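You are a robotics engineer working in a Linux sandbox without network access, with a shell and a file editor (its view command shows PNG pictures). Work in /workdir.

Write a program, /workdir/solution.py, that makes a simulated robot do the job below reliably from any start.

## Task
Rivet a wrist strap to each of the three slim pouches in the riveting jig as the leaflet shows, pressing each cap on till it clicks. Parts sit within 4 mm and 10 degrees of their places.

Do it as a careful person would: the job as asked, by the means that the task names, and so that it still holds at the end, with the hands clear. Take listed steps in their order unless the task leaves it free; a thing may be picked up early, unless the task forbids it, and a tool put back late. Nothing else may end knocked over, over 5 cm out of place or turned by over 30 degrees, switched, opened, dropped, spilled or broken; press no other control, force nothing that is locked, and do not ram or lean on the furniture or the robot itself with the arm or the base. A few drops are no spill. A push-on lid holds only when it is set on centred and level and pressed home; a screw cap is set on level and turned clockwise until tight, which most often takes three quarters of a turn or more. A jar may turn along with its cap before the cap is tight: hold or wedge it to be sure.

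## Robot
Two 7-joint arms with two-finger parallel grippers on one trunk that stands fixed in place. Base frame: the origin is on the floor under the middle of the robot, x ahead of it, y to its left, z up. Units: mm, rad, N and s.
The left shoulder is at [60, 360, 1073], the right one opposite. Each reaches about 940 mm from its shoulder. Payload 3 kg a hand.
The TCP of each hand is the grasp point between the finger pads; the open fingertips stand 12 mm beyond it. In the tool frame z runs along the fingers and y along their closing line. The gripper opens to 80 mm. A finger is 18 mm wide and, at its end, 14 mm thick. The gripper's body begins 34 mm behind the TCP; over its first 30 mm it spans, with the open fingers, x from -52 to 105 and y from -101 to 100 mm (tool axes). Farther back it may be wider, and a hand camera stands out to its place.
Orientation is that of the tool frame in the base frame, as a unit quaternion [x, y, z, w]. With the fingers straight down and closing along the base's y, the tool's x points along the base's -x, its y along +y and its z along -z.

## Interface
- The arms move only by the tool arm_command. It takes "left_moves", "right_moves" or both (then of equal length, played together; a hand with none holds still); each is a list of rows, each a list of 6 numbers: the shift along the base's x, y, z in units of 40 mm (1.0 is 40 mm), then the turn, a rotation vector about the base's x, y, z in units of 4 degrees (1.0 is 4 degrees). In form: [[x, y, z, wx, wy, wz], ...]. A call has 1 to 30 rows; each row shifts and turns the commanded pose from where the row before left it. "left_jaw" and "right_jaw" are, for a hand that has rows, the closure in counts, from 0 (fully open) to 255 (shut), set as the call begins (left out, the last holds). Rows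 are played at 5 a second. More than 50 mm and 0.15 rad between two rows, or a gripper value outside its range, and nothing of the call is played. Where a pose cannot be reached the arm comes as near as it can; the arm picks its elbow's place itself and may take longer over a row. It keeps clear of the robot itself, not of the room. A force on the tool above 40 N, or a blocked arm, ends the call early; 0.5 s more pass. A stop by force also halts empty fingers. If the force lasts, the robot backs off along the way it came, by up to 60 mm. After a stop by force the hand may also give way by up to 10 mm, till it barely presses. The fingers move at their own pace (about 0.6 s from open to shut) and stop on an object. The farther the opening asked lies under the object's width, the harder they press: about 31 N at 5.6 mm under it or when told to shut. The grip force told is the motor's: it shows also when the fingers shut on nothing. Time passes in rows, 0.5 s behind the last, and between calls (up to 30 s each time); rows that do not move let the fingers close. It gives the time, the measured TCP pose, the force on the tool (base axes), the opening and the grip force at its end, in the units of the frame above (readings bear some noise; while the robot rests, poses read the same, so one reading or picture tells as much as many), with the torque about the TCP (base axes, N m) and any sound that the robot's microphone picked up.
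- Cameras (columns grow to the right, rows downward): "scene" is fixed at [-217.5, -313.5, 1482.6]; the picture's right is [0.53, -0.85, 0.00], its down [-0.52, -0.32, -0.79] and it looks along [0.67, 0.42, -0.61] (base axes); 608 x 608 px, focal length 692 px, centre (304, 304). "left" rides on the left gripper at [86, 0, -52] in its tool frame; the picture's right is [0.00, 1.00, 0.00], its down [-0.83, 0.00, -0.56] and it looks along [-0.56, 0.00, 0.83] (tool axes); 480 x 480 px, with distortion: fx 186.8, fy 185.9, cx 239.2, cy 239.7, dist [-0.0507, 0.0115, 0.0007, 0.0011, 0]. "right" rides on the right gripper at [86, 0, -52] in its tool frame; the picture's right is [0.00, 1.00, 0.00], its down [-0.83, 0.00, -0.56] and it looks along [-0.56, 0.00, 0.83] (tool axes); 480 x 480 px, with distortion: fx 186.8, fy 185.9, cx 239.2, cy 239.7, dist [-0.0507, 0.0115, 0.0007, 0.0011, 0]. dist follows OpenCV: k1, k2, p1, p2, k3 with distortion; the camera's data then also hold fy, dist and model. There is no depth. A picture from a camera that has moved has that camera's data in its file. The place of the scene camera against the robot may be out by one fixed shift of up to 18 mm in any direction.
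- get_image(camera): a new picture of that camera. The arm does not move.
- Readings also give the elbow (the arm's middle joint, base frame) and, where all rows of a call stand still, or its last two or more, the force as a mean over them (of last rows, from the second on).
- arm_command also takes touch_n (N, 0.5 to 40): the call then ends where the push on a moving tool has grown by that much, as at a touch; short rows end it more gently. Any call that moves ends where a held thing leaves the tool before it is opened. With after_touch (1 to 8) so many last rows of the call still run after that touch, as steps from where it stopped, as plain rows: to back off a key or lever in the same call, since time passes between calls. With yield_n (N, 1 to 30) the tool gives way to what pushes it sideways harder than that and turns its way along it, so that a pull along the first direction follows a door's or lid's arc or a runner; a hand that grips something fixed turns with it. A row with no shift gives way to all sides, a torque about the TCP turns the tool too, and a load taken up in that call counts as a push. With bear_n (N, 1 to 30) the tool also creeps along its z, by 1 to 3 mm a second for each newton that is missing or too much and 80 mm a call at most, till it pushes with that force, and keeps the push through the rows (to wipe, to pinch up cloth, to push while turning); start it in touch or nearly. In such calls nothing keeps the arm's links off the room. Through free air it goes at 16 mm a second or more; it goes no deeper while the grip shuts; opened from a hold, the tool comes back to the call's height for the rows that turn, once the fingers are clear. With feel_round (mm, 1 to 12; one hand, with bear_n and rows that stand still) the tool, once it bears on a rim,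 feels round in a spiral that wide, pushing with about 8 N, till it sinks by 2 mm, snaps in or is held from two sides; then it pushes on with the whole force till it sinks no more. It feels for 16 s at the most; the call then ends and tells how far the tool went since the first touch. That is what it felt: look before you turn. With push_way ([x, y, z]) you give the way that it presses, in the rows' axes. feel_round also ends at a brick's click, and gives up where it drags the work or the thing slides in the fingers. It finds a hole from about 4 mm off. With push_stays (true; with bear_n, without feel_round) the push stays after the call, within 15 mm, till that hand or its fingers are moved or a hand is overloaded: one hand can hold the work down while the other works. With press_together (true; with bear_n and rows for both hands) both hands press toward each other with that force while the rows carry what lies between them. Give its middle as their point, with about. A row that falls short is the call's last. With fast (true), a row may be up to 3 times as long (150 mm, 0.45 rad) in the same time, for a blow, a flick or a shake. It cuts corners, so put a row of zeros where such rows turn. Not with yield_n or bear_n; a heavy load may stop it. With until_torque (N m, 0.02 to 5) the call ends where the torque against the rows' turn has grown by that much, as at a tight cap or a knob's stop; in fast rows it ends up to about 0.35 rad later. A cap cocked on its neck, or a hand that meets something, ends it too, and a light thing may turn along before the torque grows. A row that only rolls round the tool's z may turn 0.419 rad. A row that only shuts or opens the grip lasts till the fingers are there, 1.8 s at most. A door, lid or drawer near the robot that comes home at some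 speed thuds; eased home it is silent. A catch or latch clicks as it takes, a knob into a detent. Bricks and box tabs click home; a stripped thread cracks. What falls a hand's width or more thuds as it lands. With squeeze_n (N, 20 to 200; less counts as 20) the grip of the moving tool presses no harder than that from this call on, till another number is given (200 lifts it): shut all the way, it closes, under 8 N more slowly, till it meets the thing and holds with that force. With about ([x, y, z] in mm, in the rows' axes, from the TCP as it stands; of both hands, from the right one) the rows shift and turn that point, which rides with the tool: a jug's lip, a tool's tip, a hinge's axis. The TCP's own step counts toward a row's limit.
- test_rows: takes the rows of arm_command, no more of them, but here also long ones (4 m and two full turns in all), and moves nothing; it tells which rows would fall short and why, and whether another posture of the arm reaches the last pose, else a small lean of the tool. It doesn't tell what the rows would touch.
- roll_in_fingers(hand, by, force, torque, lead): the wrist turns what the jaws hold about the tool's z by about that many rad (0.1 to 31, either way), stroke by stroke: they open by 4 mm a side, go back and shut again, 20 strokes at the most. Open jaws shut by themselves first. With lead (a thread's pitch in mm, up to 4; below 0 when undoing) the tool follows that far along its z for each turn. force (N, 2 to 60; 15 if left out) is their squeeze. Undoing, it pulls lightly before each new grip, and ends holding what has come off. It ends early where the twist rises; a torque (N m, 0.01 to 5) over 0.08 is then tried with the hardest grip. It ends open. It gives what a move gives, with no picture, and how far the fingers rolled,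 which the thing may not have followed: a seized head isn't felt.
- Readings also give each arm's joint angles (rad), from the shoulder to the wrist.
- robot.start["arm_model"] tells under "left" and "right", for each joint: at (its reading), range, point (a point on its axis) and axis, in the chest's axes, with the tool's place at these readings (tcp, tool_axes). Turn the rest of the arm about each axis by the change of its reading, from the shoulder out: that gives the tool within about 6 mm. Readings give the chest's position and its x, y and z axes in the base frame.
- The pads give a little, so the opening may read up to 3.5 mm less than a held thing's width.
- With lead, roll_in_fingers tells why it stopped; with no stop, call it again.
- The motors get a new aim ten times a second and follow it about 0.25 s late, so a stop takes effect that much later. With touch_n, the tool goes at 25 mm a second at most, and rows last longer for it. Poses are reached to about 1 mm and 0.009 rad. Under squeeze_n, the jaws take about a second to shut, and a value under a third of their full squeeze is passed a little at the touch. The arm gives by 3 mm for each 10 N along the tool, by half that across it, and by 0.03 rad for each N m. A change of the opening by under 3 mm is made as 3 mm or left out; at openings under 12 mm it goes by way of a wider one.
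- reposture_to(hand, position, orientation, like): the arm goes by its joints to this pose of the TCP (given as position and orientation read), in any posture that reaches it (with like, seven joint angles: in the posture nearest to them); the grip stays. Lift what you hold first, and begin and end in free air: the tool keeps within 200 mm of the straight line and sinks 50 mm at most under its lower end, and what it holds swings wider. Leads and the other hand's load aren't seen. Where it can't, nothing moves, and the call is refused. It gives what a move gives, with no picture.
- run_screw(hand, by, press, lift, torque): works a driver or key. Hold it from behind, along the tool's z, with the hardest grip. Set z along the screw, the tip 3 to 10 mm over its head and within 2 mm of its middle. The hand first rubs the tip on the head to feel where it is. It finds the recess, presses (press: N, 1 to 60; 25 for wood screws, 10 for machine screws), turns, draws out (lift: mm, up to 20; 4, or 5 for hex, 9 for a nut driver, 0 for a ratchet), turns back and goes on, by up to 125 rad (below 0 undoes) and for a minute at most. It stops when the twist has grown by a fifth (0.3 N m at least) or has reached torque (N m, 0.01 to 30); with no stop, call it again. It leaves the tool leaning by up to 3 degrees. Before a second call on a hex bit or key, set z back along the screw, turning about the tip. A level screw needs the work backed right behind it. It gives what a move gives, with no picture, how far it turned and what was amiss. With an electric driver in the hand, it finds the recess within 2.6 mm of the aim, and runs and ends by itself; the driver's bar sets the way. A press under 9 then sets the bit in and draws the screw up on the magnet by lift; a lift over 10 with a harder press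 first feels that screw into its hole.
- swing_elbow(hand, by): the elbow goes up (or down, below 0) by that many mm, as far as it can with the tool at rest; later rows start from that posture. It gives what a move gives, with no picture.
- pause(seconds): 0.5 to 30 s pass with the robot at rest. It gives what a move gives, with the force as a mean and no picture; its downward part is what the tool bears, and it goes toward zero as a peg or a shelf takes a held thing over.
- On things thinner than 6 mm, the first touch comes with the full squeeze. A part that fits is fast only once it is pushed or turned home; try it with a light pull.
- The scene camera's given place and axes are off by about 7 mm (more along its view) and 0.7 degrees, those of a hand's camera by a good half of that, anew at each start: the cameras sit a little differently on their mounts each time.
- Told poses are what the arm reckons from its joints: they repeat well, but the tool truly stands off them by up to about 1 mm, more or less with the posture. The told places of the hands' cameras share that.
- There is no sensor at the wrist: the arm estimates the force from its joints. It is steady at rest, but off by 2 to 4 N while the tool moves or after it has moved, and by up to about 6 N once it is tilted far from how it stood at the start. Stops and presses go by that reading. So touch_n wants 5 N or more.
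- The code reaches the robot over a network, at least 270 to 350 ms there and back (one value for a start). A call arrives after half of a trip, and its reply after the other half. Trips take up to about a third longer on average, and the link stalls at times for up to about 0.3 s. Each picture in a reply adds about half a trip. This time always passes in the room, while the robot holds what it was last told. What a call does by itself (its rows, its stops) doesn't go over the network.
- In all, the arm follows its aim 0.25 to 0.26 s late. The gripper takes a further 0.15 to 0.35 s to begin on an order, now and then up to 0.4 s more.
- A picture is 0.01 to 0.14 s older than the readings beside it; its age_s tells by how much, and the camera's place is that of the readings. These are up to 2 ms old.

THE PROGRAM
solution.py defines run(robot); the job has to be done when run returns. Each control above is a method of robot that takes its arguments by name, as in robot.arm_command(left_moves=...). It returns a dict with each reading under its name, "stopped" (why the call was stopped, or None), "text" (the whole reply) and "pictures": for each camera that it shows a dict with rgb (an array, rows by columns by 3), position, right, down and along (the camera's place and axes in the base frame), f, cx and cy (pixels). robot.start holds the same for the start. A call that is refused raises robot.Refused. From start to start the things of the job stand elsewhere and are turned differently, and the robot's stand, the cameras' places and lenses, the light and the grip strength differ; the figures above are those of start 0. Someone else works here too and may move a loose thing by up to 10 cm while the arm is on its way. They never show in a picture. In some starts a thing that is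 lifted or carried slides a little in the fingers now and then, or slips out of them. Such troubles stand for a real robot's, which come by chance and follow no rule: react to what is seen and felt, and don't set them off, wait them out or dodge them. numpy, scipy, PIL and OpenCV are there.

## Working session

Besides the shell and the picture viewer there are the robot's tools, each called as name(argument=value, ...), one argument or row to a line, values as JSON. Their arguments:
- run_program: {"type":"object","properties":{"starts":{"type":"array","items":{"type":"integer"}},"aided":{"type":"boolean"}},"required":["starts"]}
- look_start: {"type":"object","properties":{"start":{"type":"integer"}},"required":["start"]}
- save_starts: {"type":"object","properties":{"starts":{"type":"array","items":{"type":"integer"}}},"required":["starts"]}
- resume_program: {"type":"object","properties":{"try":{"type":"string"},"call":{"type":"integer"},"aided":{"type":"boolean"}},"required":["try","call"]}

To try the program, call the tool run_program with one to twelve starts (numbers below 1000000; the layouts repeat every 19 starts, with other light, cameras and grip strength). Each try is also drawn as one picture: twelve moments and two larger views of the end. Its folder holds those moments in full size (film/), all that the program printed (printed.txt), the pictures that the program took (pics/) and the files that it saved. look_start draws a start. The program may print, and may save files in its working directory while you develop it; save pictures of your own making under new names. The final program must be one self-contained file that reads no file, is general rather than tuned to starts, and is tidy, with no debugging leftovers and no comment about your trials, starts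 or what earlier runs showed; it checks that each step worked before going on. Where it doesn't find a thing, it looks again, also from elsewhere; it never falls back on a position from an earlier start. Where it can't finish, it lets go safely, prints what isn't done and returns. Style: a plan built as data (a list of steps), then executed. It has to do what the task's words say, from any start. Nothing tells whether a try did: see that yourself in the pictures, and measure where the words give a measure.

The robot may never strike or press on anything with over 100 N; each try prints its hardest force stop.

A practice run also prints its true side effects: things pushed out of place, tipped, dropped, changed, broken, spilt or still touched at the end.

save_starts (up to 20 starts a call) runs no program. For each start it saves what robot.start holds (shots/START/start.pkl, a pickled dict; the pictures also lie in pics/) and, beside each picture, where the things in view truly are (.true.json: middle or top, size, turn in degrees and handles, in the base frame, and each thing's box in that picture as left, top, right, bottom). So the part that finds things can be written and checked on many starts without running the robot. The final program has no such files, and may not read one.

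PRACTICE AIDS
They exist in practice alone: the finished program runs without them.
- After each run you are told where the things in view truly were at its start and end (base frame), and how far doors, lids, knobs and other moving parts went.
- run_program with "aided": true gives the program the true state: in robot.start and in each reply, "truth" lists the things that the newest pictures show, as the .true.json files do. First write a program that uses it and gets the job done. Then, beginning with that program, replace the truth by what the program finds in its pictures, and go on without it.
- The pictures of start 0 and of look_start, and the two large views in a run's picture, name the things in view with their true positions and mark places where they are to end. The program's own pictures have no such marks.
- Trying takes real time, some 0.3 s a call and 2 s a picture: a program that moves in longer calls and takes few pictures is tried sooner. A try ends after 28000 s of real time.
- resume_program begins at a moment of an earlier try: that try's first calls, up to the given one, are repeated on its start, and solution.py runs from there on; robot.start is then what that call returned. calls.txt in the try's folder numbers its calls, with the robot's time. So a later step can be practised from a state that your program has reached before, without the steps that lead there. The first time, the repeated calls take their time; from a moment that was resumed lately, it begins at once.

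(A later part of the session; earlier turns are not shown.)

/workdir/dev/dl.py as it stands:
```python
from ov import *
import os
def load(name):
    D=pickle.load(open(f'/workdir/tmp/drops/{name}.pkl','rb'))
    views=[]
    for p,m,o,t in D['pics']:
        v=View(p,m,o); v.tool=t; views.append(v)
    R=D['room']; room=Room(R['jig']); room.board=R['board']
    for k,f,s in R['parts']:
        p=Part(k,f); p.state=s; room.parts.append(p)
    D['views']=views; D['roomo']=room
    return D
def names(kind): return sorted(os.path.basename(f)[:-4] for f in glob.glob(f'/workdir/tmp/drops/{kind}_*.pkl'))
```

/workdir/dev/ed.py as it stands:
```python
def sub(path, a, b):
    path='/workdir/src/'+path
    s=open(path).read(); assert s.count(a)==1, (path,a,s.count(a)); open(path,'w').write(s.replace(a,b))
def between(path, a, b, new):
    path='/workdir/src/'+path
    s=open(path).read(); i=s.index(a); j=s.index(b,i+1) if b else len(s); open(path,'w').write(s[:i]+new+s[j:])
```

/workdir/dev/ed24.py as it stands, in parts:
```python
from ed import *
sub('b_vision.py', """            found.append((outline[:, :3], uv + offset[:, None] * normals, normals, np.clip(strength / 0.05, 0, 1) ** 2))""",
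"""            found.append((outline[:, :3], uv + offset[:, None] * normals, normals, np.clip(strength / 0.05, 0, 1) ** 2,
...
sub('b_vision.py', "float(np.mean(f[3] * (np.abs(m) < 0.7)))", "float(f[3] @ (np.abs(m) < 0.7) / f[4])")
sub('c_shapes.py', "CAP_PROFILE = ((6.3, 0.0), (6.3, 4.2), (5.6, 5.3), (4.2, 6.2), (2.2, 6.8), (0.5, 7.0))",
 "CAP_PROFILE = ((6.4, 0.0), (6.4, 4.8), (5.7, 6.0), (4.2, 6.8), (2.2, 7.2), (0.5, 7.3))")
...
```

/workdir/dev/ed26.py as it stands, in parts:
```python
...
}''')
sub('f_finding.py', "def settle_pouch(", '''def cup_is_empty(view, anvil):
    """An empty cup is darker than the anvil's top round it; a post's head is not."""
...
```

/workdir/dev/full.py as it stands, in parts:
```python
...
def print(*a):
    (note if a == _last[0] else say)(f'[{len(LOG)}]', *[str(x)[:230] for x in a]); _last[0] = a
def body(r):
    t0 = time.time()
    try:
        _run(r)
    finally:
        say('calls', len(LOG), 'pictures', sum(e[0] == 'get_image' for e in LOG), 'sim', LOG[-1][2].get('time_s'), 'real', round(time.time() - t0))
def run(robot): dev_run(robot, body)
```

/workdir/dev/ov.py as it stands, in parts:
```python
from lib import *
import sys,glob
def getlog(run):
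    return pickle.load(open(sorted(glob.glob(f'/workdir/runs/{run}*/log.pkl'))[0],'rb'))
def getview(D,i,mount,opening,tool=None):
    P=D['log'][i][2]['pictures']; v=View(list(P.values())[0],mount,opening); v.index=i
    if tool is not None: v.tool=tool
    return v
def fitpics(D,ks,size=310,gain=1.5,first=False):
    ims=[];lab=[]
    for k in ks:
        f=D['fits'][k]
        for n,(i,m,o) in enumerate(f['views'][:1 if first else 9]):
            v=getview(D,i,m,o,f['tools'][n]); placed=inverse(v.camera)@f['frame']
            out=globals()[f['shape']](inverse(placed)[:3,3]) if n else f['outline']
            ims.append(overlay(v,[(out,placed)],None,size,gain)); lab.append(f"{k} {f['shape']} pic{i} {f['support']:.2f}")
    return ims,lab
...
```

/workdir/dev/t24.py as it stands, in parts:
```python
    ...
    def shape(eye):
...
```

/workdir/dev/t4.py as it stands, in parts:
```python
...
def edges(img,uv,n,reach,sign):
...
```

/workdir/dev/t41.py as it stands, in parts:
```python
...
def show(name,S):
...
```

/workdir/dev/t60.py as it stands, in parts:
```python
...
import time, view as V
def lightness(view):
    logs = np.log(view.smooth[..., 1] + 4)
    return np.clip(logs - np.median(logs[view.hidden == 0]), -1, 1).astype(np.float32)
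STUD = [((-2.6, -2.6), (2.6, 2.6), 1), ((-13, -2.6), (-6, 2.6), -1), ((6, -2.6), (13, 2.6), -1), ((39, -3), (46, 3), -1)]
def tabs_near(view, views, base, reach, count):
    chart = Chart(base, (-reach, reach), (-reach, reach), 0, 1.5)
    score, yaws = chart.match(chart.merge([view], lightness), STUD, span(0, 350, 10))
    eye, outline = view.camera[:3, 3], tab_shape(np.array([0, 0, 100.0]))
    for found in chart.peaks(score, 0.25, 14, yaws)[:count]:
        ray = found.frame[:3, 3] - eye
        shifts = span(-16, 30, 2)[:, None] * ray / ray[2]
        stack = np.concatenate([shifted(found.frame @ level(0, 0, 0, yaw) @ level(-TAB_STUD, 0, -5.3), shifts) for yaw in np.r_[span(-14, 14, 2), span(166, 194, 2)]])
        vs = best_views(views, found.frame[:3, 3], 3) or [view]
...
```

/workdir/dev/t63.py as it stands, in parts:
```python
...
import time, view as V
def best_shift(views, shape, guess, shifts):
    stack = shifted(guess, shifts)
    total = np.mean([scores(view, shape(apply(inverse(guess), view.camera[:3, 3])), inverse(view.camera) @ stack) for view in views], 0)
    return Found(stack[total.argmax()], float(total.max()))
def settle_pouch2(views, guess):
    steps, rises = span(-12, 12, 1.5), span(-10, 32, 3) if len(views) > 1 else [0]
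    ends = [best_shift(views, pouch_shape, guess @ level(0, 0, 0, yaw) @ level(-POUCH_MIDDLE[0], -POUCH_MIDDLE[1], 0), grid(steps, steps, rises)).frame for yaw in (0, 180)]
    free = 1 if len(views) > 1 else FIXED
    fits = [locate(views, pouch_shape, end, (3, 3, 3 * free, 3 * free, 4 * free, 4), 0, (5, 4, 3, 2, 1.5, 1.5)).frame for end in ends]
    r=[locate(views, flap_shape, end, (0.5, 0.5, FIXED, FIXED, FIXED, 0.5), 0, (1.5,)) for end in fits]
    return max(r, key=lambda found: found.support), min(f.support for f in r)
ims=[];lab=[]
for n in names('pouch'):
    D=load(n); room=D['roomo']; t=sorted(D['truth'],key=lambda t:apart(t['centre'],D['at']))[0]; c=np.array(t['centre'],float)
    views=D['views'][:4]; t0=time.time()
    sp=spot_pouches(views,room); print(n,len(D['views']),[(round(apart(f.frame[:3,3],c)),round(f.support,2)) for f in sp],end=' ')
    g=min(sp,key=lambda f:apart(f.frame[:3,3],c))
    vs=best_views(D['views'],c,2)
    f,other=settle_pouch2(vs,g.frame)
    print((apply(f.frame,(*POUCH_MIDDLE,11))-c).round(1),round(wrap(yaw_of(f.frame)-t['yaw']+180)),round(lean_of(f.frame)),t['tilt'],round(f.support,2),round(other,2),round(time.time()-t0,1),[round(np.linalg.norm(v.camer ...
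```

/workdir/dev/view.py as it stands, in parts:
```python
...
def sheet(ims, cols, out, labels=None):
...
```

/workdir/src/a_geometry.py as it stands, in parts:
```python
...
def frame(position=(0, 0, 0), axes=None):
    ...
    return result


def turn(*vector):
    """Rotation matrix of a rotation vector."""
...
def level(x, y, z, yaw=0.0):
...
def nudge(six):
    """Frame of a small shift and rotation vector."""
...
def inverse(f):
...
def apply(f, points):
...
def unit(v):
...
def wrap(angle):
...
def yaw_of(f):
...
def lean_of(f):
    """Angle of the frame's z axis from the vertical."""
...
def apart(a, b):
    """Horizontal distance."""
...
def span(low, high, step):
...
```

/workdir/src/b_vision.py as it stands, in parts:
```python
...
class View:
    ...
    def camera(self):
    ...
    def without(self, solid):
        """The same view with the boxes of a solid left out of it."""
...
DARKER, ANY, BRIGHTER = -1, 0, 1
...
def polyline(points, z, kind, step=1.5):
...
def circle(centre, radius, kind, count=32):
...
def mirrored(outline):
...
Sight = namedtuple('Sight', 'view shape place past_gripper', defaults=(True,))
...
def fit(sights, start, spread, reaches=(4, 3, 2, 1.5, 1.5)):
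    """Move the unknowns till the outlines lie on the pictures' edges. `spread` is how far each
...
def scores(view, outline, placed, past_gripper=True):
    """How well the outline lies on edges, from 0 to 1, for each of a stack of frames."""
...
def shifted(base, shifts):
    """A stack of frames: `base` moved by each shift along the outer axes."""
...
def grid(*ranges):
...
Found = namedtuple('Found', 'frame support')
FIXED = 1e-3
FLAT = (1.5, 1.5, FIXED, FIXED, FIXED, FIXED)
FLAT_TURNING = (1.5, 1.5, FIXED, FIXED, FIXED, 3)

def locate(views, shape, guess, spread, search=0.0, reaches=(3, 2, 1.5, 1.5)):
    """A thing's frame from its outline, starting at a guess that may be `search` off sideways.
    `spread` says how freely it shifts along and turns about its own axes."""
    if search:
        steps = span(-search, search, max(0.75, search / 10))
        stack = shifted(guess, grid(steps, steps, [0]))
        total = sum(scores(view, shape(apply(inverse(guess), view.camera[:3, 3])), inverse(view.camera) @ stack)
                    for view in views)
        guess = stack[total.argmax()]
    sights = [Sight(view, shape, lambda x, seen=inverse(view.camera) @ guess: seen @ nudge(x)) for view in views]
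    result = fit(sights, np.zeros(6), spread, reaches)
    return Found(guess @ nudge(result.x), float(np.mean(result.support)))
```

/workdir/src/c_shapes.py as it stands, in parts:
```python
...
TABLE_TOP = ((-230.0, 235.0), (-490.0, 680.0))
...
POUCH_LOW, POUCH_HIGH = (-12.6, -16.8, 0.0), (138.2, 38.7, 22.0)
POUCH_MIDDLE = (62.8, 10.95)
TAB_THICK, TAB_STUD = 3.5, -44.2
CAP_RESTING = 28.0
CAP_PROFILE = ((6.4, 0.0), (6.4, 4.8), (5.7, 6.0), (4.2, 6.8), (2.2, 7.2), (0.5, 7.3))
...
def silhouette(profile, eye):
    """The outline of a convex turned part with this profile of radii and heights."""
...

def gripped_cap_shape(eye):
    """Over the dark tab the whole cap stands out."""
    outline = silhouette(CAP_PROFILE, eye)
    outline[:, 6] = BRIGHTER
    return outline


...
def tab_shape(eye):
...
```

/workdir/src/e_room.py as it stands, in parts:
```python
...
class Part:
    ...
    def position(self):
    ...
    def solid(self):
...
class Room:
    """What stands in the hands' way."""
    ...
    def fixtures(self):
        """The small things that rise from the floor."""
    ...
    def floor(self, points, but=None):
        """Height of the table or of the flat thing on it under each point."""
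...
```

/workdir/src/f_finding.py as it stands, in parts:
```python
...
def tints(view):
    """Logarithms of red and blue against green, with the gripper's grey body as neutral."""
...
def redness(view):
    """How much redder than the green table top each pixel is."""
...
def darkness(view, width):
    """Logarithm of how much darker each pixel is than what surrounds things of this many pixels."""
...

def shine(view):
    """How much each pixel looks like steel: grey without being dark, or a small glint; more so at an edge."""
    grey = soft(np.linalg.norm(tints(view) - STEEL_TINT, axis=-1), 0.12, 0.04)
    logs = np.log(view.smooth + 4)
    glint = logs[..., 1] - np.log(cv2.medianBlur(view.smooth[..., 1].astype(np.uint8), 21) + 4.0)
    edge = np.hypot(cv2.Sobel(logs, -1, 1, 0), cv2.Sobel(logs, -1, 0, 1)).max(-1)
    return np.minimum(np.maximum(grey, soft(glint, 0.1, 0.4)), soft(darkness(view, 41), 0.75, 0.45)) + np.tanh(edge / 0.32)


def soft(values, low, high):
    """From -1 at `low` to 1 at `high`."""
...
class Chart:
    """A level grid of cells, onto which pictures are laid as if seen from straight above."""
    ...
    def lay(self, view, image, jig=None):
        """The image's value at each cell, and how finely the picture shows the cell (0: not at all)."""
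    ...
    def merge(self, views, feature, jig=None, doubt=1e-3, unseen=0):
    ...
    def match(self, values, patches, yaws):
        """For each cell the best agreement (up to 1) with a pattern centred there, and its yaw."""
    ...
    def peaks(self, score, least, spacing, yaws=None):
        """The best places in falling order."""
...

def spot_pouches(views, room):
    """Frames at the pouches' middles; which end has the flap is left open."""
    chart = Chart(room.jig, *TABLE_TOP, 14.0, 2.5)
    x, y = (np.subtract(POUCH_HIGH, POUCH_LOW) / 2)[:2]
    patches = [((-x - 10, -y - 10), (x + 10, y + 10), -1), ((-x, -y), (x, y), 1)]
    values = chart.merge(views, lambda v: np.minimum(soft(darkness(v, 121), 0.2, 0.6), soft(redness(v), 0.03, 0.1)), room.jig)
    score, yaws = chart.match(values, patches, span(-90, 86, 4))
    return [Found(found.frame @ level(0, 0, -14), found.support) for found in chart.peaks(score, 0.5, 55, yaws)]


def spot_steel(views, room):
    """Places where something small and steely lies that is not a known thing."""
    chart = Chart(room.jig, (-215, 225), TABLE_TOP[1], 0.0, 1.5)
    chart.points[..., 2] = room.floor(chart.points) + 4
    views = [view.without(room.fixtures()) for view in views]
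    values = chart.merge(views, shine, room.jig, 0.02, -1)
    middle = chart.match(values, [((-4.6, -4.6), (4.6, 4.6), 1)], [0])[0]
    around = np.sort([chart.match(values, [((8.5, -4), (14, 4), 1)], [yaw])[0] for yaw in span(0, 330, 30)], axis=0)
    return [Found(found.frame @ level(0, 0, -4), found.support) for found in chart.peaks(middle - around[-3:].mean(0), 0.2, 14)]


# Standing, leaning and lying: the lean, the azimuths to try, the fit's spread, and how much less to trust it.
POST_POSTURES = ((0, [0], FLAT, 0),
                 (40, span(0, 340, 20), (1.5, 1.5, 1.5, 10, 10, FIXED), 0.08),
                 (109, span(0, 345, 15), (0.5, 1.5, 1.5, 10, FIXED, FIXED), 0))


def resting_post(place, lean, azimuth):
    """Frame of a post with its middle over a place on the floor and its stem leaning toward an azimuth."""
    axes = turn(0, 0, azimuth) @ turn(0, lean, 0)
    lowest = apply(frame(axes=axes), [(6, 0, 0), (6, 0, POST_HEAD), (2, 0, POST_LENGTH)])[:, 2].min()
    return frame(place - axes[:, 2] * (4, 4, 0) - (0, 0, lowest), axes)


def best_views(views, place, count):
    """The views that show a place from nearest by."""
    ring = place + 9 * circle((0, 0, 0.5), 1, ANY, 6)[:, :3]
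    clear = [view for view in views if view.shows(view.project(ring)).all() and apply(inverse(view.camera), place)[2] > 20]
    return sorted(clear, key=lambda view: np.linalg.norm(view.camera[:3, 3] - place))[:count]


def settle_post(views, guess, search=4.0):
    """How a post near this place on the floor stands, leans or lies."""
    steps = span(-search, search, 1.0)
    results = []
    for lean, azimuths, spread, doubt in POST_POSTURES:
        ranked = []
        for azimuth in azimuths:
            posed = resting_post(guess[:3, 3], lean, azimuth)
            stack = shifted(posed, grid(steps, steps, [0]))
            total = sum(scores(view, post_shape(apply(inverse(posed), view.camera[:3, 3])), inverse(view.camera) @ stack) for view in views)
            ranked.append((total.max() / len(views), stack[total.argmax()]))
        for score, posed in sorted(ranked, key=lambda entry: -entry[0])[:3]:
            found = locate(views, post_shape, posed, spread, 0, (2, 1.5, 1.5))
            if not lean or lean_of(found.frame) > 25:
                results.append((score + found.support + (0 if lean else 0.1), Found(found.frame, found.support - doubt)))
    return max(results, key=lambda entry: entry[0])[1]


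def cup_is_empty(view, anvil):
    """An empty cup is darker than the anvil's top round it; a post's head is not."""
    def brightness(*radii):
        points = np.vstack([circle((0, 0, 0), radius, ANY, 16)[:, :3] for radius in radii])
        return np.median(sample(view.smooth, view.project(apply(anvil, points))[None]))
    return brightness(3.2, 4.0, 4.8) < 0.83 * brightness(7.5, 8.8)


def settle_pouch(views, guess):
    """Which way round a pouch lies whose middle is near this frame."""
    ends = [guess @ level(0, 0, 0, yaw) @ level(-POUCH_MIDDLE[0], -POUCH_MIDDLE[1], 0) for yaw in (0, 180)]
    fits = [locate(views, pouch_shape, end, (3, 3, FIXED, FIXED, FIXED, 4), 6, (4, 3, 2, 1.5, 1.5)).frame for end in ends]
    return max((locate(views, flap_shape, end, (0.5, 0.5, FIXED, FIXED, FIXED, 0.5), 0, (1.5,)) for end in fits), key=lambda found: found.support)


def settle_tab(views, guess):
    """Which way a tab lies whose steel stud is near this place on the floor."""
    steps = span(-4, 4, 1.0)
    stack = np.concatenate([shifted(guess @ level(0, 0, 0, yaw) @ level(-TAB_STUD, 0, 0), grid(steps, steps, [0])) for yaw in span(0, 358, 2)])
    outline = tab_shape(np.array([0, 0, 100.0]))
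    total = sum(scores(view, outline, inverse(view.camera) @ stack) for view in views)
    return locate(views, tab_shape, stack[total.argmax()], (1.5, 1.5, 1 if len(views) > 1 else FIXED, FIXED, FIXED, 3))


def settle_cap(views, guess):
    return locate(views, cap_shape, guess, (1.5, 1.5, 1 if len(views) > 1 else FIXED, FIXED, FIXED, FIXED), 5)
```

View /workdir/tmp/a.png

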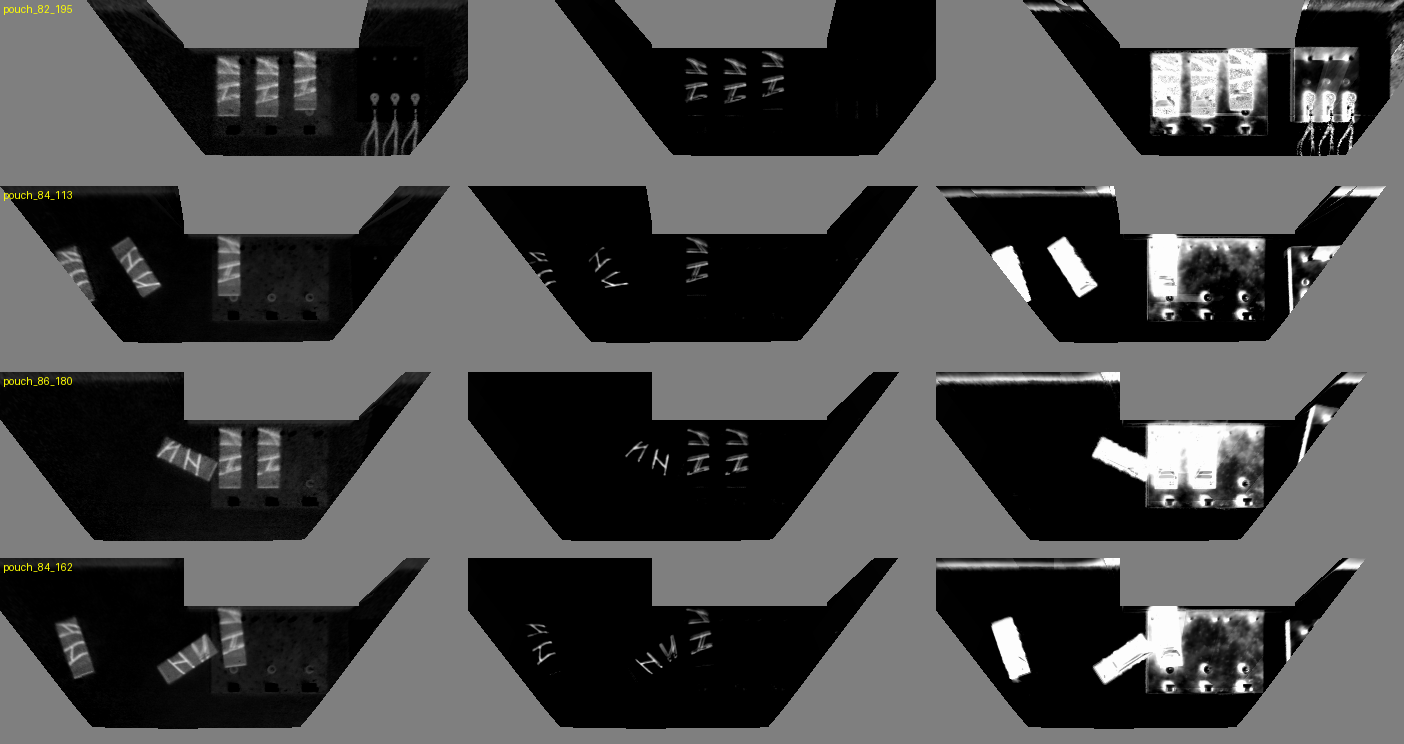

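```bash
cd /workdir/dev; cat > t65.py <<'E'
from dl import *
def spot2(views, room, lo, hi):
    chart = Chart(room.jig, *TABLE_TOP, 18.0, 2.5)
    x, y = (np.subtract(POUCH_HIGH, POUCH_LOW) / 2)[:2]
    patches = [((-x - 10, -y - 10), (x + 10, y + 10), -1), ((-x, -y), (x, y), 1)]
    values = chart.merge(views, lambda v: np.minimum(soft(darkness(v, 121), 0.2, 0.6), soft(tints(v).sum(-1), lo, hi)), room.jig)
    score, yaws = chart.match(values, patches, span(-90, 86, 4))
    return chart.peaks(score, 0.35, 45, yaws)
def spot3(views, room, lo, hi):
    chart = Chart(room.jig, *TABLE_TOP, 18.0, 2.5)
    x, y = (np.subtract(POUCH_HIGH, POUCH_LOW) / 2)[:2]
    patches = [((-x - 10, -y - 10), (x + 10, y + 10), -1), ((-x, -y), (x, y), 1)]
    values = chart.merge(views, lambda v: np.minimum(soft(darkness(v, 121), 0.2, 0.6), soft(tints(v)[...,1], lo, hi)), room.jig)
    score, yaws = chart.match(values, patches, span(-90, 86, 4))
    return chart.peaks(score, 0.35, 45, yaws)
for n in names('pouch')+names('tab')[::2]:
    D=load(n); room=D['roomo']; views=D['views'][:4]
    print(n,[round(f.support,2) for f in spot_pouches(views,room)],[round(f.support,2) for f in spot3(views,room,-0.06,0.03)],[round(f.support,2) for f in spot3(views,room,-0.03,0.05)])
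for d in sorted(glob.glob('/workdir/runs/02[357]*/log.pkl')):
    D=pickle.load(open(d,'rb')); L=D['log']
    try: R=D['rooms'][1]; R2=D['rooms'][2]
    except Exception: continue
    idx=[i for i in range(R['call'],R2['call']) if L[i][0]=='get_image'][:2]
    views=[getview(D,i,R['hands'][0][1],80.) for i in idx]; room=Room(R['jig'])
    print(d[14:25],[round(f.support,2) for f in spot_pouches(views,room)],[round(f.support,2) for f in spot3(views,room,-0.06,0.03)],[round(f.support,2) for f in spot3(views,room,-0.03,0.05)])
E
python t65.py
```

```text
pouch_76_174 [0.84] [0.79, 0.58, 0.45, 0.44, 0.42] [0.75, 0.68, 0.42, 0.42, 0.41, 0.35]
pouch_81_177 [0.88] [0.83, 0.77, 0.76, 0.48, 0.45, 0.45, 0.44, 0.43, 0.42, 0.38, 0.37] [0.76, 0.74, 0.72, 0.42, 0.42, 0.42, 0.41, 0.41, 0.41, 0.37]
pouch_82_195 [] [0.72, 0.71, 0.69, 0.42, 0.41, 0.4, 0.4, 0.37, 0.37, 0.37] [0.69, 0.68, 0.67, 0.41, 0.39, 0.38, 0.38, 0.37]
pouch_83_124 [0.81, 0.73] [0.81, 0.75, 0.7, 0.49, 0.45, 0.44, 0.43, 0.4, 0.39] [0.74, 0.73, 0.59, 0.43, 0.42, 0.4, 0.39, 0.36]
pouch_83_143 [0.88, 0.58] [0.82, 0.78, 0.75, 0.48, 0.45, 0.44, 0.42, 0.42, 0.39] [0.73, 0.73, 0.72, 0.43, 0.4, 0.39, 0.39, 0.37, 0.36]
pouch_84_113 [0.9, 0.57] [0.79, 0.74, 0.51, 0.47, 0.45, 0.44, 0.44, 0.35] [0.69, 0.65, 0.42, 0.41, 0.4, 0.39]
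pouch_84_162 [0.85, 0.7] [0.8, 0.78, 0.72, 0.47, 0.46, 0.46, 0.45, 0.42, 0.36] [0.71, 0.66, 0.65, 0.42, 0.4, 0.4, 0.37]
pouch_85_207 [0.89, 0.84] [0.78, 0.78, 0.76, 0.46, 0.46, 0.43, 0.43, 0.42, 0.42] [0.66, 0.65, 0.65, 0.39, 0.39, 0.35, 0.35]
pouch_85_240 [0.85] [0.79, 0.78, 0.78, 0.44, 0.43, 0.43, 0.43, 0.43, 0.41, 0.4, 0.36] [0.7, 0.69, 0.64, 0.39, 0.39, 0.38, 0.36, 0.36]
pouch_86_180 [0.7] [0.73, 0.73, 0.73, 0.48, 0.45, 0.43, 0.42, 0.39, 0.39, 0.37] [0.72, 0.71, 0.66, 0.42, 0.4, 0.4, 0.39, 0.38, 0.37, 0.37]
tab_81_223 [] [0.47, 0.42] [0.46, 0.38]
tab_82_270 [] [0.61, 0.5, 0.38, 0.37] [0.62, 0.52, 0.38, 0.38]
tab_82_504 [] [0.61, 0.59, 0.57, 0.4, 0.38, 0.38, 0.37, 0.35] [0.65, 0.62, 0.58, 0.4, 0.39, 0.38, 0.38]
tab_83_390 [0.67] [0.71, 0.62, 0.61, 0.4, 0.4, 0.39, 0.38, 0.37] [0.6, 0.59, 0.58, 0.37, 0.36]
tab_85_394 [] [0.59, 0.59, 0.52, 0.37, 0.36, 0.36] [0.57, 0.57, 0.51]
tab_86_338 [] [0.64, 0.63, 0.62, 0.41, 0.41, 0.4, 0.39, 0.39, 0.39] [0.64, 0.62, 0.62, 0.4, 0.39, 0.38, 0.37, 0.37]
023_start58 [0.87, 0.85, 0.83] [0.74, 0.73, 0.69, 0.45, 0.44, 0.44, 0.39, 0.39, 0.36, 0.36] [0.61, 0.61, 0.56, 0.38, 0.37, 0.35]
023_start62 [0.81, 0.79, 0.78] [0.76, 0.75, 0.75, 0.44, 0.42, 0.41, 0.41, 0.39] [0.65, 0.64, 0.64, 0.38, 0.35]
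023_start63 [0.86, 0.86, 0.84] [0.77, 0.76, 0.76, 0.47, 0.46, 0.41, 0.4, 0.39, 0.38] [0.67, 0.66, 0.64, 0.42, 0.4, 0.35]
023_start66 [0.87, 0.85, 0.84] [0.76, 0.71, 0.69, 0.46, 0.43, 0.41, 0.41, 0.36] [0.64, 0.59, 0.57, 0.4, 0.36]
023_start67 [0.88, 0.85, 0.84] [0.72, 0.7, 0.68, 0.44, 0.44, 0.42, 0.36] [0.58, 0.56, 0.54, 0.37, 0.37]
023_start68 [0.86, 0.85, 0.82] [0.66, 0.63, 0.57, 0.38, 0.38] [0.51, 0.48, 0.42]
023_start70 [0.88, 0.87, 0.85] [0.73, 0.73, 0.71, 0.43, 0.43, 0.4, 0.38, 0.38, 0.36, 0.36] [0.59, 0.58, 0.56, 0.36]
023_start71 [0.86, 0.85, 0.84] [0.78, 0.76, 0.73, 0.44, 0.44, 0.43, 0.41, 0.4, 0.38] [0.66, 0.66, 0.62, 0.39, 0.38, 0.35]
023_start72 [0.87, 0.86, 0.81] [0.82, 0.79, 0.76, 0.48, 0.47, 0.47, 0.46, 0.42, 0.41] [0.74, 0.71, 0.7, 0.45, 0.42, 0.41, 0.4, 0.4, 0.38]
023_start73 [0.86, 0.84, 0.83] [0.81, 0.8, 0.79, 0.48, 0.48, 0.47, 0.47, 0.45, 0.44, 0.4] [0.77, 0.73, 0.73, 0.47, 0.45, 0.44, 0.44, 0.4, 0.4, 0.38]
023_start74 [0.88, 0.87, 0.86] [0.81, 0.81, 0.8, 0.49, 0.47, 0.46, 0.46, 0.45, 0.45, 0.38] [0.8, 0.77, 0.75, 0.48, 0.45, 0.44, 0.44, 0.42, 0.4, 0.37]
023_start75 [0.88, 0.87, 0.86] [0.81, 0.8, 0.79, 0.5, 0.48, 0.45, 0.45, 0.44, 0.38] [0.76, 0.75, 0.73, 0.46, 0.44, 0.43, 0.41, 0.4, 0.36]
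025_start63 [0.87, 0.86, 0.84] [0.76, 0.76, 0.75, 0.46, 0.45, 0.41, 0.4, 0.4, 0.39] [0.67, 0.66, 0.64, 0.4, 0.4]
025_start68 [0.86, 0.84, 0.82] [0.66, 0.64, 0.56, 0.38, 0.37] [0.51, 0.48, 0.41]
025_start74 [0.87, 0.87, 0.86] [0.81, 0.8, 0.8, 0.49, 0.47, 0.46, 0.46, 0.45, 0.44, 0.38] [0.79, 0.77, 0.75, 0.48, 0.44, 0.44, 0.44, 0.42, 0.4, 0.37]
025_start76 [0.84, 0.84, 0.82] [0.8, 0.77, 0.74, 0.47, 0.46, 0.46, 0.44, 0.43, 0.41] [0.76, 0.71, 0.68, 0.44, 0.43, 0.42, 0.4, 0.39, 0.36]
025_start77 [0.86, 0.86, 0.85] [0.75, 0.75, 0.74, 0.47, 0.44, 0.42, 0.41, 0.41, 0.4, 0.39] [0.81, 0.8, 0.8, 0.5, 0.5, 0.46, 0.45, 0.45, 0.44, 0.39]
025_start78 [0.88, 0.86, 0.81] [0.73, 0.73, 0.7, 0.42, 0.4, 0.38, 0.38, 0.37, 0.36] [0.61, 0.59, 0.56, 0.36]
025_start79 [0.87, 0.86, 0.85] [0.82, 0.81, 0.78, 0.48, 0.47, 0.46, 0.45, 0.43, 0.41] [0.74, 0.72, 0.67, 0.43, 0.43, 0.4, 0.39, 0.36, 0.36]
025_start80 [0.87, 0.86, 0.83] [0.79, 0.77, 0.76, 0.47, 0.45, 0.42, 0.41, 0.38, 0.37] [0.67, 0.66, 0.64, 0.41, 0.38]
027_start81 [0.83, 0.82, 0.81] [0.83, 0.8, 0.8, 0.48, 0.45, 0.45, 0.43, 0.42] [0.72, 0.72, 0.71, 0.43, 0.39, 0.38, 0.38, 0.37]
027_start82 [0.85, 0.83, 0.82] [0.78, 0.76, 0.76, 0.45, 0.44, 0.43, 0.4, 0.39, 0.38, 0.36] [0.72, 0.71, 0.69, 0.42, 0.41, 0.39, 0.37, 0.35]
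027_start83 [0.84, 0.84, 0.82] [0.82, 0.79, 0.76, 0.48, 0.47, 0.44, 0.43, 0.42, 0.41] [0.72, 0.71, 0.67, 0.43, 0.4, 0.39, 0.37, 0.36, 0.35]
027_start84 [0.86, 0.86, 0.83] [0.83, 0.8, 0.79, 0.47, 0.47, 0.47, 0.45, 0.44, 0.43] [0.72, 0.7, 0.7, 0.43, 0.41, 0.39, 0.38, 0.36, 0.35]
027_start85 [0.89, 0.86, 0.84] [0.82, 0.77, 0.74, 0.48, 0.47, 0.46, 0.44, 0.4, 0.39] [0.69, 0.64, 0.62, 0.42, 0.42, 0.38, 0.36]
027_start86 [0.87, 0.86, 0.84] [0.8, 0.78, 0.77, 0.48, 0.46, 0.44, 0.42, 0.42, 0.36] [0.72, 0.72, 0.69, 0.45, 0.42, 0.39, 0.38, 0.35]
```

```bash
cd /workdir/dev; cat ed.py; python - <<'E'
import re
s=open('t65.py').read()
s=s.replace("np.minimum(soft(darkness(v, 121), 0.2, 0.6), soft(tints(v)[...,1], lo, hi))","np.min([soft(darkness(v, 121), 0.2, 0.6), soft(redness(v), 0.03, 0.1), soft(tints(v)[...,1], lo, hi)],0)").replace("0.35, 45","0.48, 45")
s=s.replace("[round(f.support,2) for f in spot_pouches(views,room)],","").replace("-0.06,0.03","-0.09,0.0").replace("-0.03,0.05","-0.06,0.02").replace("02[357]*","02[57]*")
open('t65.py','w').write(s)
E
python t65.py
```

```text
def sub(path, a, b):
    path='/workdir/src/'+path
    s=open(path).read(); assert s.count(a)==1, (path,a,s.count(a)); open(path,'w').write(s.replace(a,b))
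def between(path, a, b, new):
    path='/workdir/src/'+path
    s=open(path).read(); i=s.index(a); j=s.index(b,i+1) if b else len(s); open(path,'w').write(s[:i]+new+s[j:])
pouch_76_174 [0.82] [0.81, 0.56]
pouch_81_177 [0.86, 0.58, 0.57, 0.5] [0.85, 0.77, 0.76, 0.49]
pouch_82_195 [0.59, 0.52, 0.48] [0.71, 0.67, 0.61]
pouch_83_124 [0.84, 0.73, 0.61, 0.51] [0.84, 0.76, 0.71, 0.49]
pouch_83_143 [0.86, 0.75, 0.61, 0.49] [0.84, 0.8, 0.75, 0.49]
pouch_84_113 [0.87, 0.61, 0.56, 0.52, 0.5] [0.83, 0.75, 0.53, 0.49]
pouch_84_162 [0.86, 0.79, 0.63, 0.5, 0.49] [0.83, 0.82, 0.74, 0.49]
pouch_85_207 [0.85, 0.84, 0.69, 0.5] [0.82, 0.81, 0.79]
pouch_85_240 [0.86, 0.69, 0.67, 0.48] [0.81, 0.81, 0.8]
pouch_86_180 [0.75, 0.6, 0.59, 0.48] [0.75, 0.74, 0.74, 0.49]
tab_81_223 [] []
tab_82_270 [0.49] [0.62, 0.5]
tab_82_504 [0.51] [0.61, 0.58, 0.57]
tab_83_390 [0.75, 0.53, 0.52] [0.73, 0.63, 0.63]
tab_85_394 [0.49, 0.49] [0.61, 0.6, 0.53]
tab_86_338 [0.52, 0.52, 0.51] [0.65, 0.63, 0.63]
025_start63 [0.82, 0.81, 0.81, 0.5] [0.78, 0.78, 0.78, 0.48]
025_start68 [0.79, 0.78, 0.73] [0.7, 0.67, 0.6]
025_start74 [0.84, 0.84, 0.82, 0.5, 0.48] [0.84, 0.83, 0.82, 0.5]
025_start76 [0.84, 0.8, 0.79, 0.51, 0.49] [0.83, 0.79, 0.76, 0.49]
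025_start77 [0.84, 0.82, 0.82, 0.51, 0.49] [0.84, 0.82, 0.82, 0.51, 0.49]
025_start78 [0.82, 0.81, 0.78] [0.76, 0.76, 0.73]
025_start79 [0.84, 0.84, 0.84, 0.5, 0.49, 0.48, 0.48] [0.83, 0.83, 0.81, 0.49, 0.48]
025_start80 [0.83, 0.83, 0.81, 0.49] [0.81, 0.8, 0.79]
027_start81 [0.84, 0.82, 0.8] [0.85, 0.82, 0.81, 0.49]
027_start82 [0.81, 0.79, 0.79] [0.8, 0.78, 0.78]
027_start83 [0.85, 0.82, 0.81, 0.5, 0.49] [0.84, 0.81, 0.79, 0.49]
027_start84 [0.86, 0.85, 0.83, 0.49, 0.49, 0.49] [0.85, 0.83, 0.81, 0.48, 0.48, 0.48]
027_start85 [0.87, 0.83, 0.81, 0.52, 0.5, 0.48] [0.84, 0.8, 0.77, 0.49, 0.48]
027_start86 [0.84, 0.82, 0.81, 0.5] [0.83, 0.8, 0.79, 0.49]
```

```bash
cd /workdir/dev; python - <<'E'
from ed import *
between('b_vision.py','def locate(views',None,'''def best_shift(views, shape, guess, shifts):
    """The guess moved by that shift which lays its outline best on the pictures' edges."""
    stack = shifted(guess, shifts)
    total = np.mean([scores(view, shape(apply(inverse(guess), view.camera[:3, 3])), inverse(view.camera) @ stack) for view in views], 0)
    return Found(stack[total.argmax()], float(total.max()))


def locate(views, shape, guess, spread, search=0.0, reaches=(3, 2, 1.5, 1.5)):
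    """A thing's frame from its outline, starting at a guess that may be `search` off sideways.
    `spread` says how freely it shifts along and turns about its own axes."""
    if search:
        steps = span(-search, search, 0.75)
        guess = best_shift(views, shape, guess, grid(steps, steps, [0])).frame
    sights = [Sight(view, shape, lambda x, seen=inverse(view.camera) @ guess: seen @ nudge(x)) for view in views]
    result = fit(sights, np.zeros(6), spread, reaches)
    return Found(guess @ nudge(result.x), float(np.mean(result.support)))


def ranked(candidates):
    return sorted(candidates, key=lambda found: -found.support)
''')
sub('c_shapes.py','''def gripped_cap_shape''','''def toppled_cap_shape(eye):
    """The whole cap, with its flat underside and the hole in it where they show."""
    outline = [silhouette(CAP_PROFILE, eye)]
    if unit(eye)[2] < -0.3:
        outline += [circle((0, 0, 0), radius, kind, 24) * (1, -1, 1, 1, -1, 1, 1) for radius, kind in ((6.3, BRIGHTER), (2.2, DARKER))]
    return np.vstack(outline)


def gripped_cap_shape''')
open('/workdir/src/c_shapes.py','a').write('''

def lying_tab_shape(eye):
    """With the steel ring and the start of the strap, which show where the tab lies on something dark."""
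    outer, inner = (circle((TAB_RING, 0, 2.2), radius, BRIGHTER, 40)[6:15] for radius in (9.2, 7.0))
    strap = polyline([(-58.5, 6.3), (-67, 6.6)], 3.0, DARKER)
    return np.vstack([tab_shape(eye), mirrored(np.vstack([outer, inner * (1, 1, 1, -1, -1, -1, 1), strap]))])
''')
sub('c_shapes.py','TAB_THICK, TAB_STUD = 3.5, -44.2','TAB_THICK, TAB_RING, TAB_STUD = 3.5, -24.7, -44.2')
sub('f_finding.py','''def shine(view):''','''def lightness(view):
    """Logarithm of each pixel's brightness against the picture's usual one."""
    logs = np.log(view.smooth[..., 1] + 4)
    return soft(logs - np.median(logs[view.hidden == 0]), -1, 1)


def pouch_colour(view):
    """Dark, and neither as green as the table nor as brown as the jig."""
    return np.min([soft(darkness(view, 121), 0.2, 0.6), soft(redness(view), 0.03, 0.1), soft(tints(view)[..., 1], -0.065, 0.015)], axis=0)


def shine(view):''')
between('f_finding.py','def spot_pouches','def spot_steel','''def spot_pouches(views, room):
    """Frames at the pouches' middles; which end has the flap is left open."""
    chart = Chart(room.jig, *TABLE_TOP, 16.0, 2.5)
    x, y = (np.subtract(POUCH_HIGH, POUCH_LOW) / 2)[:2]
    patches = [((-x - 10, -y - 10), (x + 10, y + 10), -1), ((-x, -y), (x, y), 1)]
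    score, yaws = chart.match(chart.merge(views, pouch_colour, room.jig), patches, span(-90, 86, 4))
    return [Found(found.frame @ level(0, 0, -16), found.support) for found in chart.peaks(score, 0.45, 45, yaws)]


def tabs_near(view, views, base, reach):
    """Tabs whose bright stud on its dark band shows in one picture within reach of a frame; all the pictures give their height."""
    def rear_shape(eye):
        outline = lying_tab_shape(eye)
        return outline[outline[:, 0] < -12]

    chart = Chart(base, (-reach, reach), (-reach, reach), 0, 1.5)
    patches = [((x - half, -2.6), (x + half, 2.6), sign) for x, half, sign in ((0, 2.6, 1), (-9.5, 3.5, -1), (9.5, 3.5, -1), (42.5, 3.5, -1))]
    score, yaws = chart.match(chart.merge([view], lightness), patches, span(0, 350, 10))
    for stud, _ in chart.peaks(score, 0.25, 14, yaws)[:3]:
        ray = stud[:3, 3] - view.camera[:3, 3]
        near_views = best_views(views, stud[:3, 3], 3) or [view]
        for pitch in (0, 14, -14):
            guesses = (stud @ level(0, 0, 0, yaw + end) @ frame(axes=turn(0, pitch, 0)) @ level(-TAB_STUD, 0, -5.3)
                       for yaw in span(-15, 15, 3) for end in (0, 180))
            guess = ranked(best_shift(near_views, rear_shape, guess, span(-18, 30, 2)[:, None] * ray / ray[2]) for guess in guesses)[0]
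            found = locate(near_views, lying_tab_shape, guess.frame, (1.5, 1.5, 3, 8, 8, 3), 0, (4, 3, 2, 1.5, 1.5))
            yield Found(found.frame, found.support - 0.03 * (pitch != 0))


def spot_tabs(views, room):
    """Frames at the studs of tabs that are not known yet."""
    known = [piece for part in room.parts if part.kind != 'pouch' for piece in part.solid[:2]]
    spots = []
    for found in ranked(found for view in views for found in tabs_near(view.without(known), views, level(*view.camera[:2, 3], room.table + 20), 160)):
        stud = level(*apply(found.frame, (TAB_STUD, 0, 0)))
        if found.support > 0.25 and all(apart(stud[:3, 3], spot.frame[:3, 3]) > 12 for spot in spots):
            spots.append(Found(stud, found.support))
    return spots


''')
between('f_finding.py','def settle_post','def cup_is_empty','''def settle_post(views, guess):
    """How a post near this place on the floor stands, leans or lies."""
    shifts = grid(span(-4, 4, 1), span(-4, 4, 1), [0])
    results = []
    for lean, azimuths, spread, doubt in POST_POSTURES:
        for posed, score in ranked(best_shift(views, post_shape, resting_post(guess[:3, 3], lean, azimuth), shifts) for azimuth in azimuths)[:3]:
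            found = locate(views, post_shape, posed, spread, 0, (2, 1.5, 1.5))
            if not lean or lean_of(found.frame) > 25:
                results.append((score + found.support + (0 if lean else 0.1), Found(found.frame, found.support - doubt)))
    return max(results, key=lambda entry: entry[0])[1]


''')
between('f_finding.py','def settle_pouch',None,'''def settle_pouch(views, guess):
    """How a pouch lies whose middle is near this frame. Its height and lean take two pictures."""
    free = len(views) > 1
    shifts = grid(span(-12, 12, 1.5), span(-12, 12, 1.5), span(-9, 33, 3) if free else [0])
    results = []
    for yaw in (0, 180):
        end = best_shift(views, pouch_shape, guess @ level(0, 0, 0, yaw) @ level(-POUCH_MIDDLE[0], -POUCH_MIDDLE[1], 0), shifts)
        end = locate(views, pouch_shape, end.frame, (3, 3, 3, 3, 4, 4) if free else FLAT_TURNING, 0, (5, 4, 3, 2, 1.5, 1.5))
        results.append(locate(views, flap_shape, end.frame, (0.5, 0.5, FIXED, FIXED, FIXED, 0.5), 0, (1.5,)))
    return ranked(results)[0]


def settle_tab(views, guess):
    """How a tab lies whose stud is near this frame."""
    return ranked([Found(guess, 0.0), *(found for view in views for found in tabs_near(view, views, guess @ level(0, 0, 5), 18))])[0]


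def settle_cap(views, guess):
    """How a cap near this place on the floor lies: upright unless another way fits clearly better."""
    free = len(views) > 1
    shifts = grid(span(-6, 6, 1), span(-6, 6, 1), span(-10, 12, 2) if free else [0])
    results = [locate(views, cap_shape, best_shift(views, cap_shape, guess, shifts).frame, (1.5, 1.5, 1.5, FIXED, FIXED, FIXED) if free else FLAT)]
    middle = apply(results[0].frame, (0, 0, 4))
    shifts = grid(span(-3, 3, 1), span(-3, 3, 1), span(-3, 3, 1.5))
    for lean, azimuths in ((90, span(0, 340, 20)), (150, span(0, 300, 60))):
        guesses = (frame(middle, turn(0, 0, azimuth) @ turn(0, lean, 0)) @ level(0, 0, -3.3) for azimuth in azimuths)
        for posed, _ in ranked(best_shift(views, toppled_cap_shape, guess, shifts) for guess in guesses)[:2 * free]:
            found = locate(views, toppled_cap_shape, posed, (1.5, 1.5, 1.5, 15, 15, FIXED), 0, (2, 2, 1.5, 1.5))
            results.append(Found(found.frame, found.support - 0.05))
    return ranked(results)[0]
''')
E
cat > t66.py <<'E'
from dl import *
import time
for n in names('cap')+names('tab')+names('pouch'):
    D=load(n); kind=D['kind']; room=D['roomo']; t=sorted(D['truth'],key=lambda t:apart(t['centre'],D['at']))[0]; c=np.array(t['centre'],float)
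    room.parts=[p for p in room.parts if p.state!='held']
    views=D['views'][:4]; t0=time.time()
    mid={'cap':(0,0,3.65),'tab':(-22,0,2.5),'pouch':(*POUCH_MIDDLE,11)}[kind]
    sp={'cap':spot_steel,'tab':spot_tabs,'pouch':spot_pouches}[kind](views,room); print(n,[(round(apart(f.frame[:3,3],c)),round(f.support,2)) for f in sp[:4]],round(time.time()-t0,1),end=' ')
    g=min(sp,key=lambda f:apart(f.frame[:3,3],c)).frame if sp else None
    if g is None or apart(g[:3,3],c)>30: g=level(*c[:2],room.floor(c))
    vs=best_views(D['views'],c,3 if kind=='cap' else 2); t0=time.time()
    f={'cap':settle_cap,'tab':settle_tab,'pouch':settle_pouch}[kind](vs,g)
    print((apply(f.frame,mid)-c).round(1),round(wrap(yaw_of(f.frame)-t['yaw']+180)),'lean',round(lean_of(f.frame)),t['tilt'],round(f.support,2),round(time.time()-t0,1),[round(np.linalg.norm(v.camera[:3,3]-c)) for v in vs])
E
python t66.py
```

```text
cap_83_739 [(2, 0.42), (105, 0.38), (222, 0.35), (254, 0.29)] 0.6 [-0.4 -0.7  0.4] -88 lean 0 0 0.71 0.4 [97, 120, 123]
cap_83_764 [(177, 0.66), (405, 0.47), (433, 0.39), (221, 0.39)] 0.5 [ 0.8  0.3 -4.4] -95 lean 0 23 0.6 0.4 [138, 167, 179]
cap_84_294 [(2, 0.97), (390, 0.53), (410, 0.47), (393, 0.43)] 0.5 [-0.2  0.2 -0.9] -93 lean 0 0 0.73 0.4 [130, 132, 156]
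cap_84_315 [(2, 0.44), (159, 0.43), (190, 0.42), (123, 0.36)] 0.5 [ 0.3 -0.4  0.3] 176 lean 145 144 0.73 0.4 [109, 128, 152]
tab_81_223 [(22, 0.65)] 3.8 [ 0.6 -0.4  0.1] 1 lean 2 1 0.59 0.5 [129, 146]
tab_81_250 [(20, 0.53), (157, 0.26)] 4.1 [ 0.3 -0.5  0.9] -1 lean 16 16 0.52 0.5 [135, 165]
tab_82_270 [(22, 0.74), (160, 0.28), (143, 0.27)] 4.0 [0.1 0.1 0.6] -1 lean 1 0 0.72 0.5 [164, 165]
tab_82_388 [(21, 0.35), (50, 0.26)] 4.3 [ 0.9 -1.  -0.2] -4 lean 5 5 0.36 0.5 [153, 158]
tab_82_504 [(132, 0.73), (21, 0.58), (202, 0.29), (32, 0.25)] 4.1 [ 1.  -0.4 -0.7] 0 lean 1 1 0.55 0.5 [156, 169]
tab_83_265 [(22, 0.71), (139, 0.29)] 4.3 [ 0.4 -0.   0.9] 0 lean 2 2 0.71 0.6 [157, 184]
tab_83_390 [(21, 0.5), (16, 0.26)] 4.3 [-13.8  14.    2.6] 1 lean 0 4 0.0 0.1 [151, 163]
tab_85_287 [(22, 0.8), (212, 0.32)] 3.9 [ 0.4 -0.5  0.8] 0 lean 1 0 0.75 0.8 [162, 166]
tab_85_394 [(45, 0.71), (22, 0.61), (164, 0.25)] 4.2 [-0.  -0.   0.7] 0 lean 2 2 0.62 0.5 [129, 144]
tab_86_213 [(22, 0.63), (175, 0.34), (160, 0.33), (167, 0.31)] 4.4 [ 1.8 -0.6 -4.8] 0 lean 13 14 0.35 0.5 [167, 191]
tab_86_338 [(152, 0.57), (22, 0.42)] 4.3 [ 0.  -0.1  1.6] 1 lean 6 4 0.49 0.6 [151, 158]
pouch_76_174 [(1, 0.83), (371, 0.52), (47, 0.48), (46, 0.46)] 0.4 [0.2 0.  0.7] 0 lean 0 180 0.6 0.5 [126, 150]
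pouch_81_177 [(1, 0.86), (310, 0.73), (216, 0.71), (47, 0.5)] 0.4 [-0.4 -0.2  1.1] 1 lean 1 0 0.94 0.5 [131, 154]
pouch_82_195 [(195, 0.68), (95, 0.63), (1, 0.58)] 0.4 [ 0.3  0.1 -0. ] 0 lean 0 0 0.71 0.6 [238, 240]
pouch_83_124 [(3, 0.86), (251, 0.73), (91, 0.72), (206, 0.5)] 0.4 [-0.1 -0.7 -1.5] 1 lean 2 0 0.81 0.6 [151, 246]
pouch_83_143 [(2, 0.87), (113, 0.82), (198, 0.71), (45, 0.5)] 0.4 [ 0.6 -0.6  0.5] 0 lean 0 0 0.82 0.6 [129, 151]
pouch_84_113 [(233, 0.85), (2, 0.72), (384, 0.55), (212, 0.51)] 0.4 [ 1.1 -1.1  0.3] 0 lean 1 0 0.94 0.6 [247, 247]
pouch_84_162 [(282, 0.84), (2, 0.83), (127, 0.71), (304, 0.5)] 0.4 [ 0.6 -0.1  1.7] 1 lean 6 5 0.87 0.5 [153, 250]
pouch_85_207 [(3, 0.85), (178, 0.84), (202, 0.77), (43, 0.49)] 0.4 [ 0.  -0.1  2.1] 1 lean 1 0 0.9 0.6 [139, 161]
pouch_85_240 [(2, 0.85), (277, 0.79), (184, 0.78), (46, 0.47)] 0.4 [ 0.5 -0.7  0.9] 0 lean 0 0 0.95 0.5 [139, 163]
pouch_86_180 [(4, 0.77), (208, 0.71), (111, 0.7), (75, 0.49)] 0.4 [-0.1 -1.   1.6] 1 lean 1 0 0.77 0.5 [132, 155]
```

```bash
cd /workdir/dev; python - <<'E'
from ed import *
sub('f_finding.py',"""    chart = Chart(base, (-reach, reach), (-reach, reach), 0, 1.5)
""","""    chart = Chart(base, (-reach - 50, reach + 50), (-reach - 50, reach + 50), 0, 1.5)
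""")
sub('f_finding.py',"""    for stud, _ in chart.peaks(score, 0.25, 14, yaws)[:3]:""","""    score[np.linalg.norm(chart.points - base[:3, 3], axis=-1) > reach] = 0
    for stud, _ in chart.peaks(score, 0.25, 14, yaws)[:3]:""")
sub('f_finding.py',"room.table + 20), 160)","room.table + 20), 180)")
sub('f_finding.py',"level(0, 0, 5), 18)","level(0, 0, 5), 20)")
E
cat > t67.py <<'E'
from dl import *
ims=[]
for n in ['cap_83_764','cap_84_315','cap_83_739']:
    D=load(n); room=D['roomo']; t=sorted(D['truth'],key=lambda t:apart(t['centre'],D['at']))[0]; c=np.array(t['centre'],float)
    room.parts=[p for p in room.parts if p.state!='held']
    print([(p.kind,p.state,p.position.round().tolist()) for p in room.parts if apart(p.position,c)<90])
    chart = Chart(level(*c[:2],0), (-60, 60), (-60,60), 0.0, 0.6)
    chart.points[..., 2] = room.floor(chart.points) + 4
    views = [view.without(room.fixtures()) for view in D['views'][:4]]
    g=lambda a: np.dstack([np.clip((a+1)*85,0,255).astype(np.uint8)]*3)
    ims.append(g(chart.merge(views, shine, room.jig, 0.02, -1)))
    for v in views:
        a,w=chart.lay(v,v.rgb); ims.append(np.clip(a*1.3*np.where(w>0,1,0.5)[...,None]+(w==0)[...,None]*(0,0,60),0,255).astype(np.uint8))
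sheet(ims,5,'a.png')
E
python t67.py
```

```text
[('post', 'fitted', [470.0, -30.0, 757.0]), ('post', 'fitted', [470.0, 65.0, 757.0]), ('pouch', 'fitted', [471.0, 65.0, 751.0])]
[('pouch', 'fitted', [421.0, 70.0, 750.0]), ('tab', 'fitted', [421.0, 70.0, 763.0]), ('post', 'fitted', [420.0, 70.0, 757.0])]
[('post', 'fitted', [470.0, -30.0, 757.0]), ('post', 'fitted', [470.0, 65.0, 757.0]), ('pouch', 'fitted', [471.0, 65.0, 751.0])]
```

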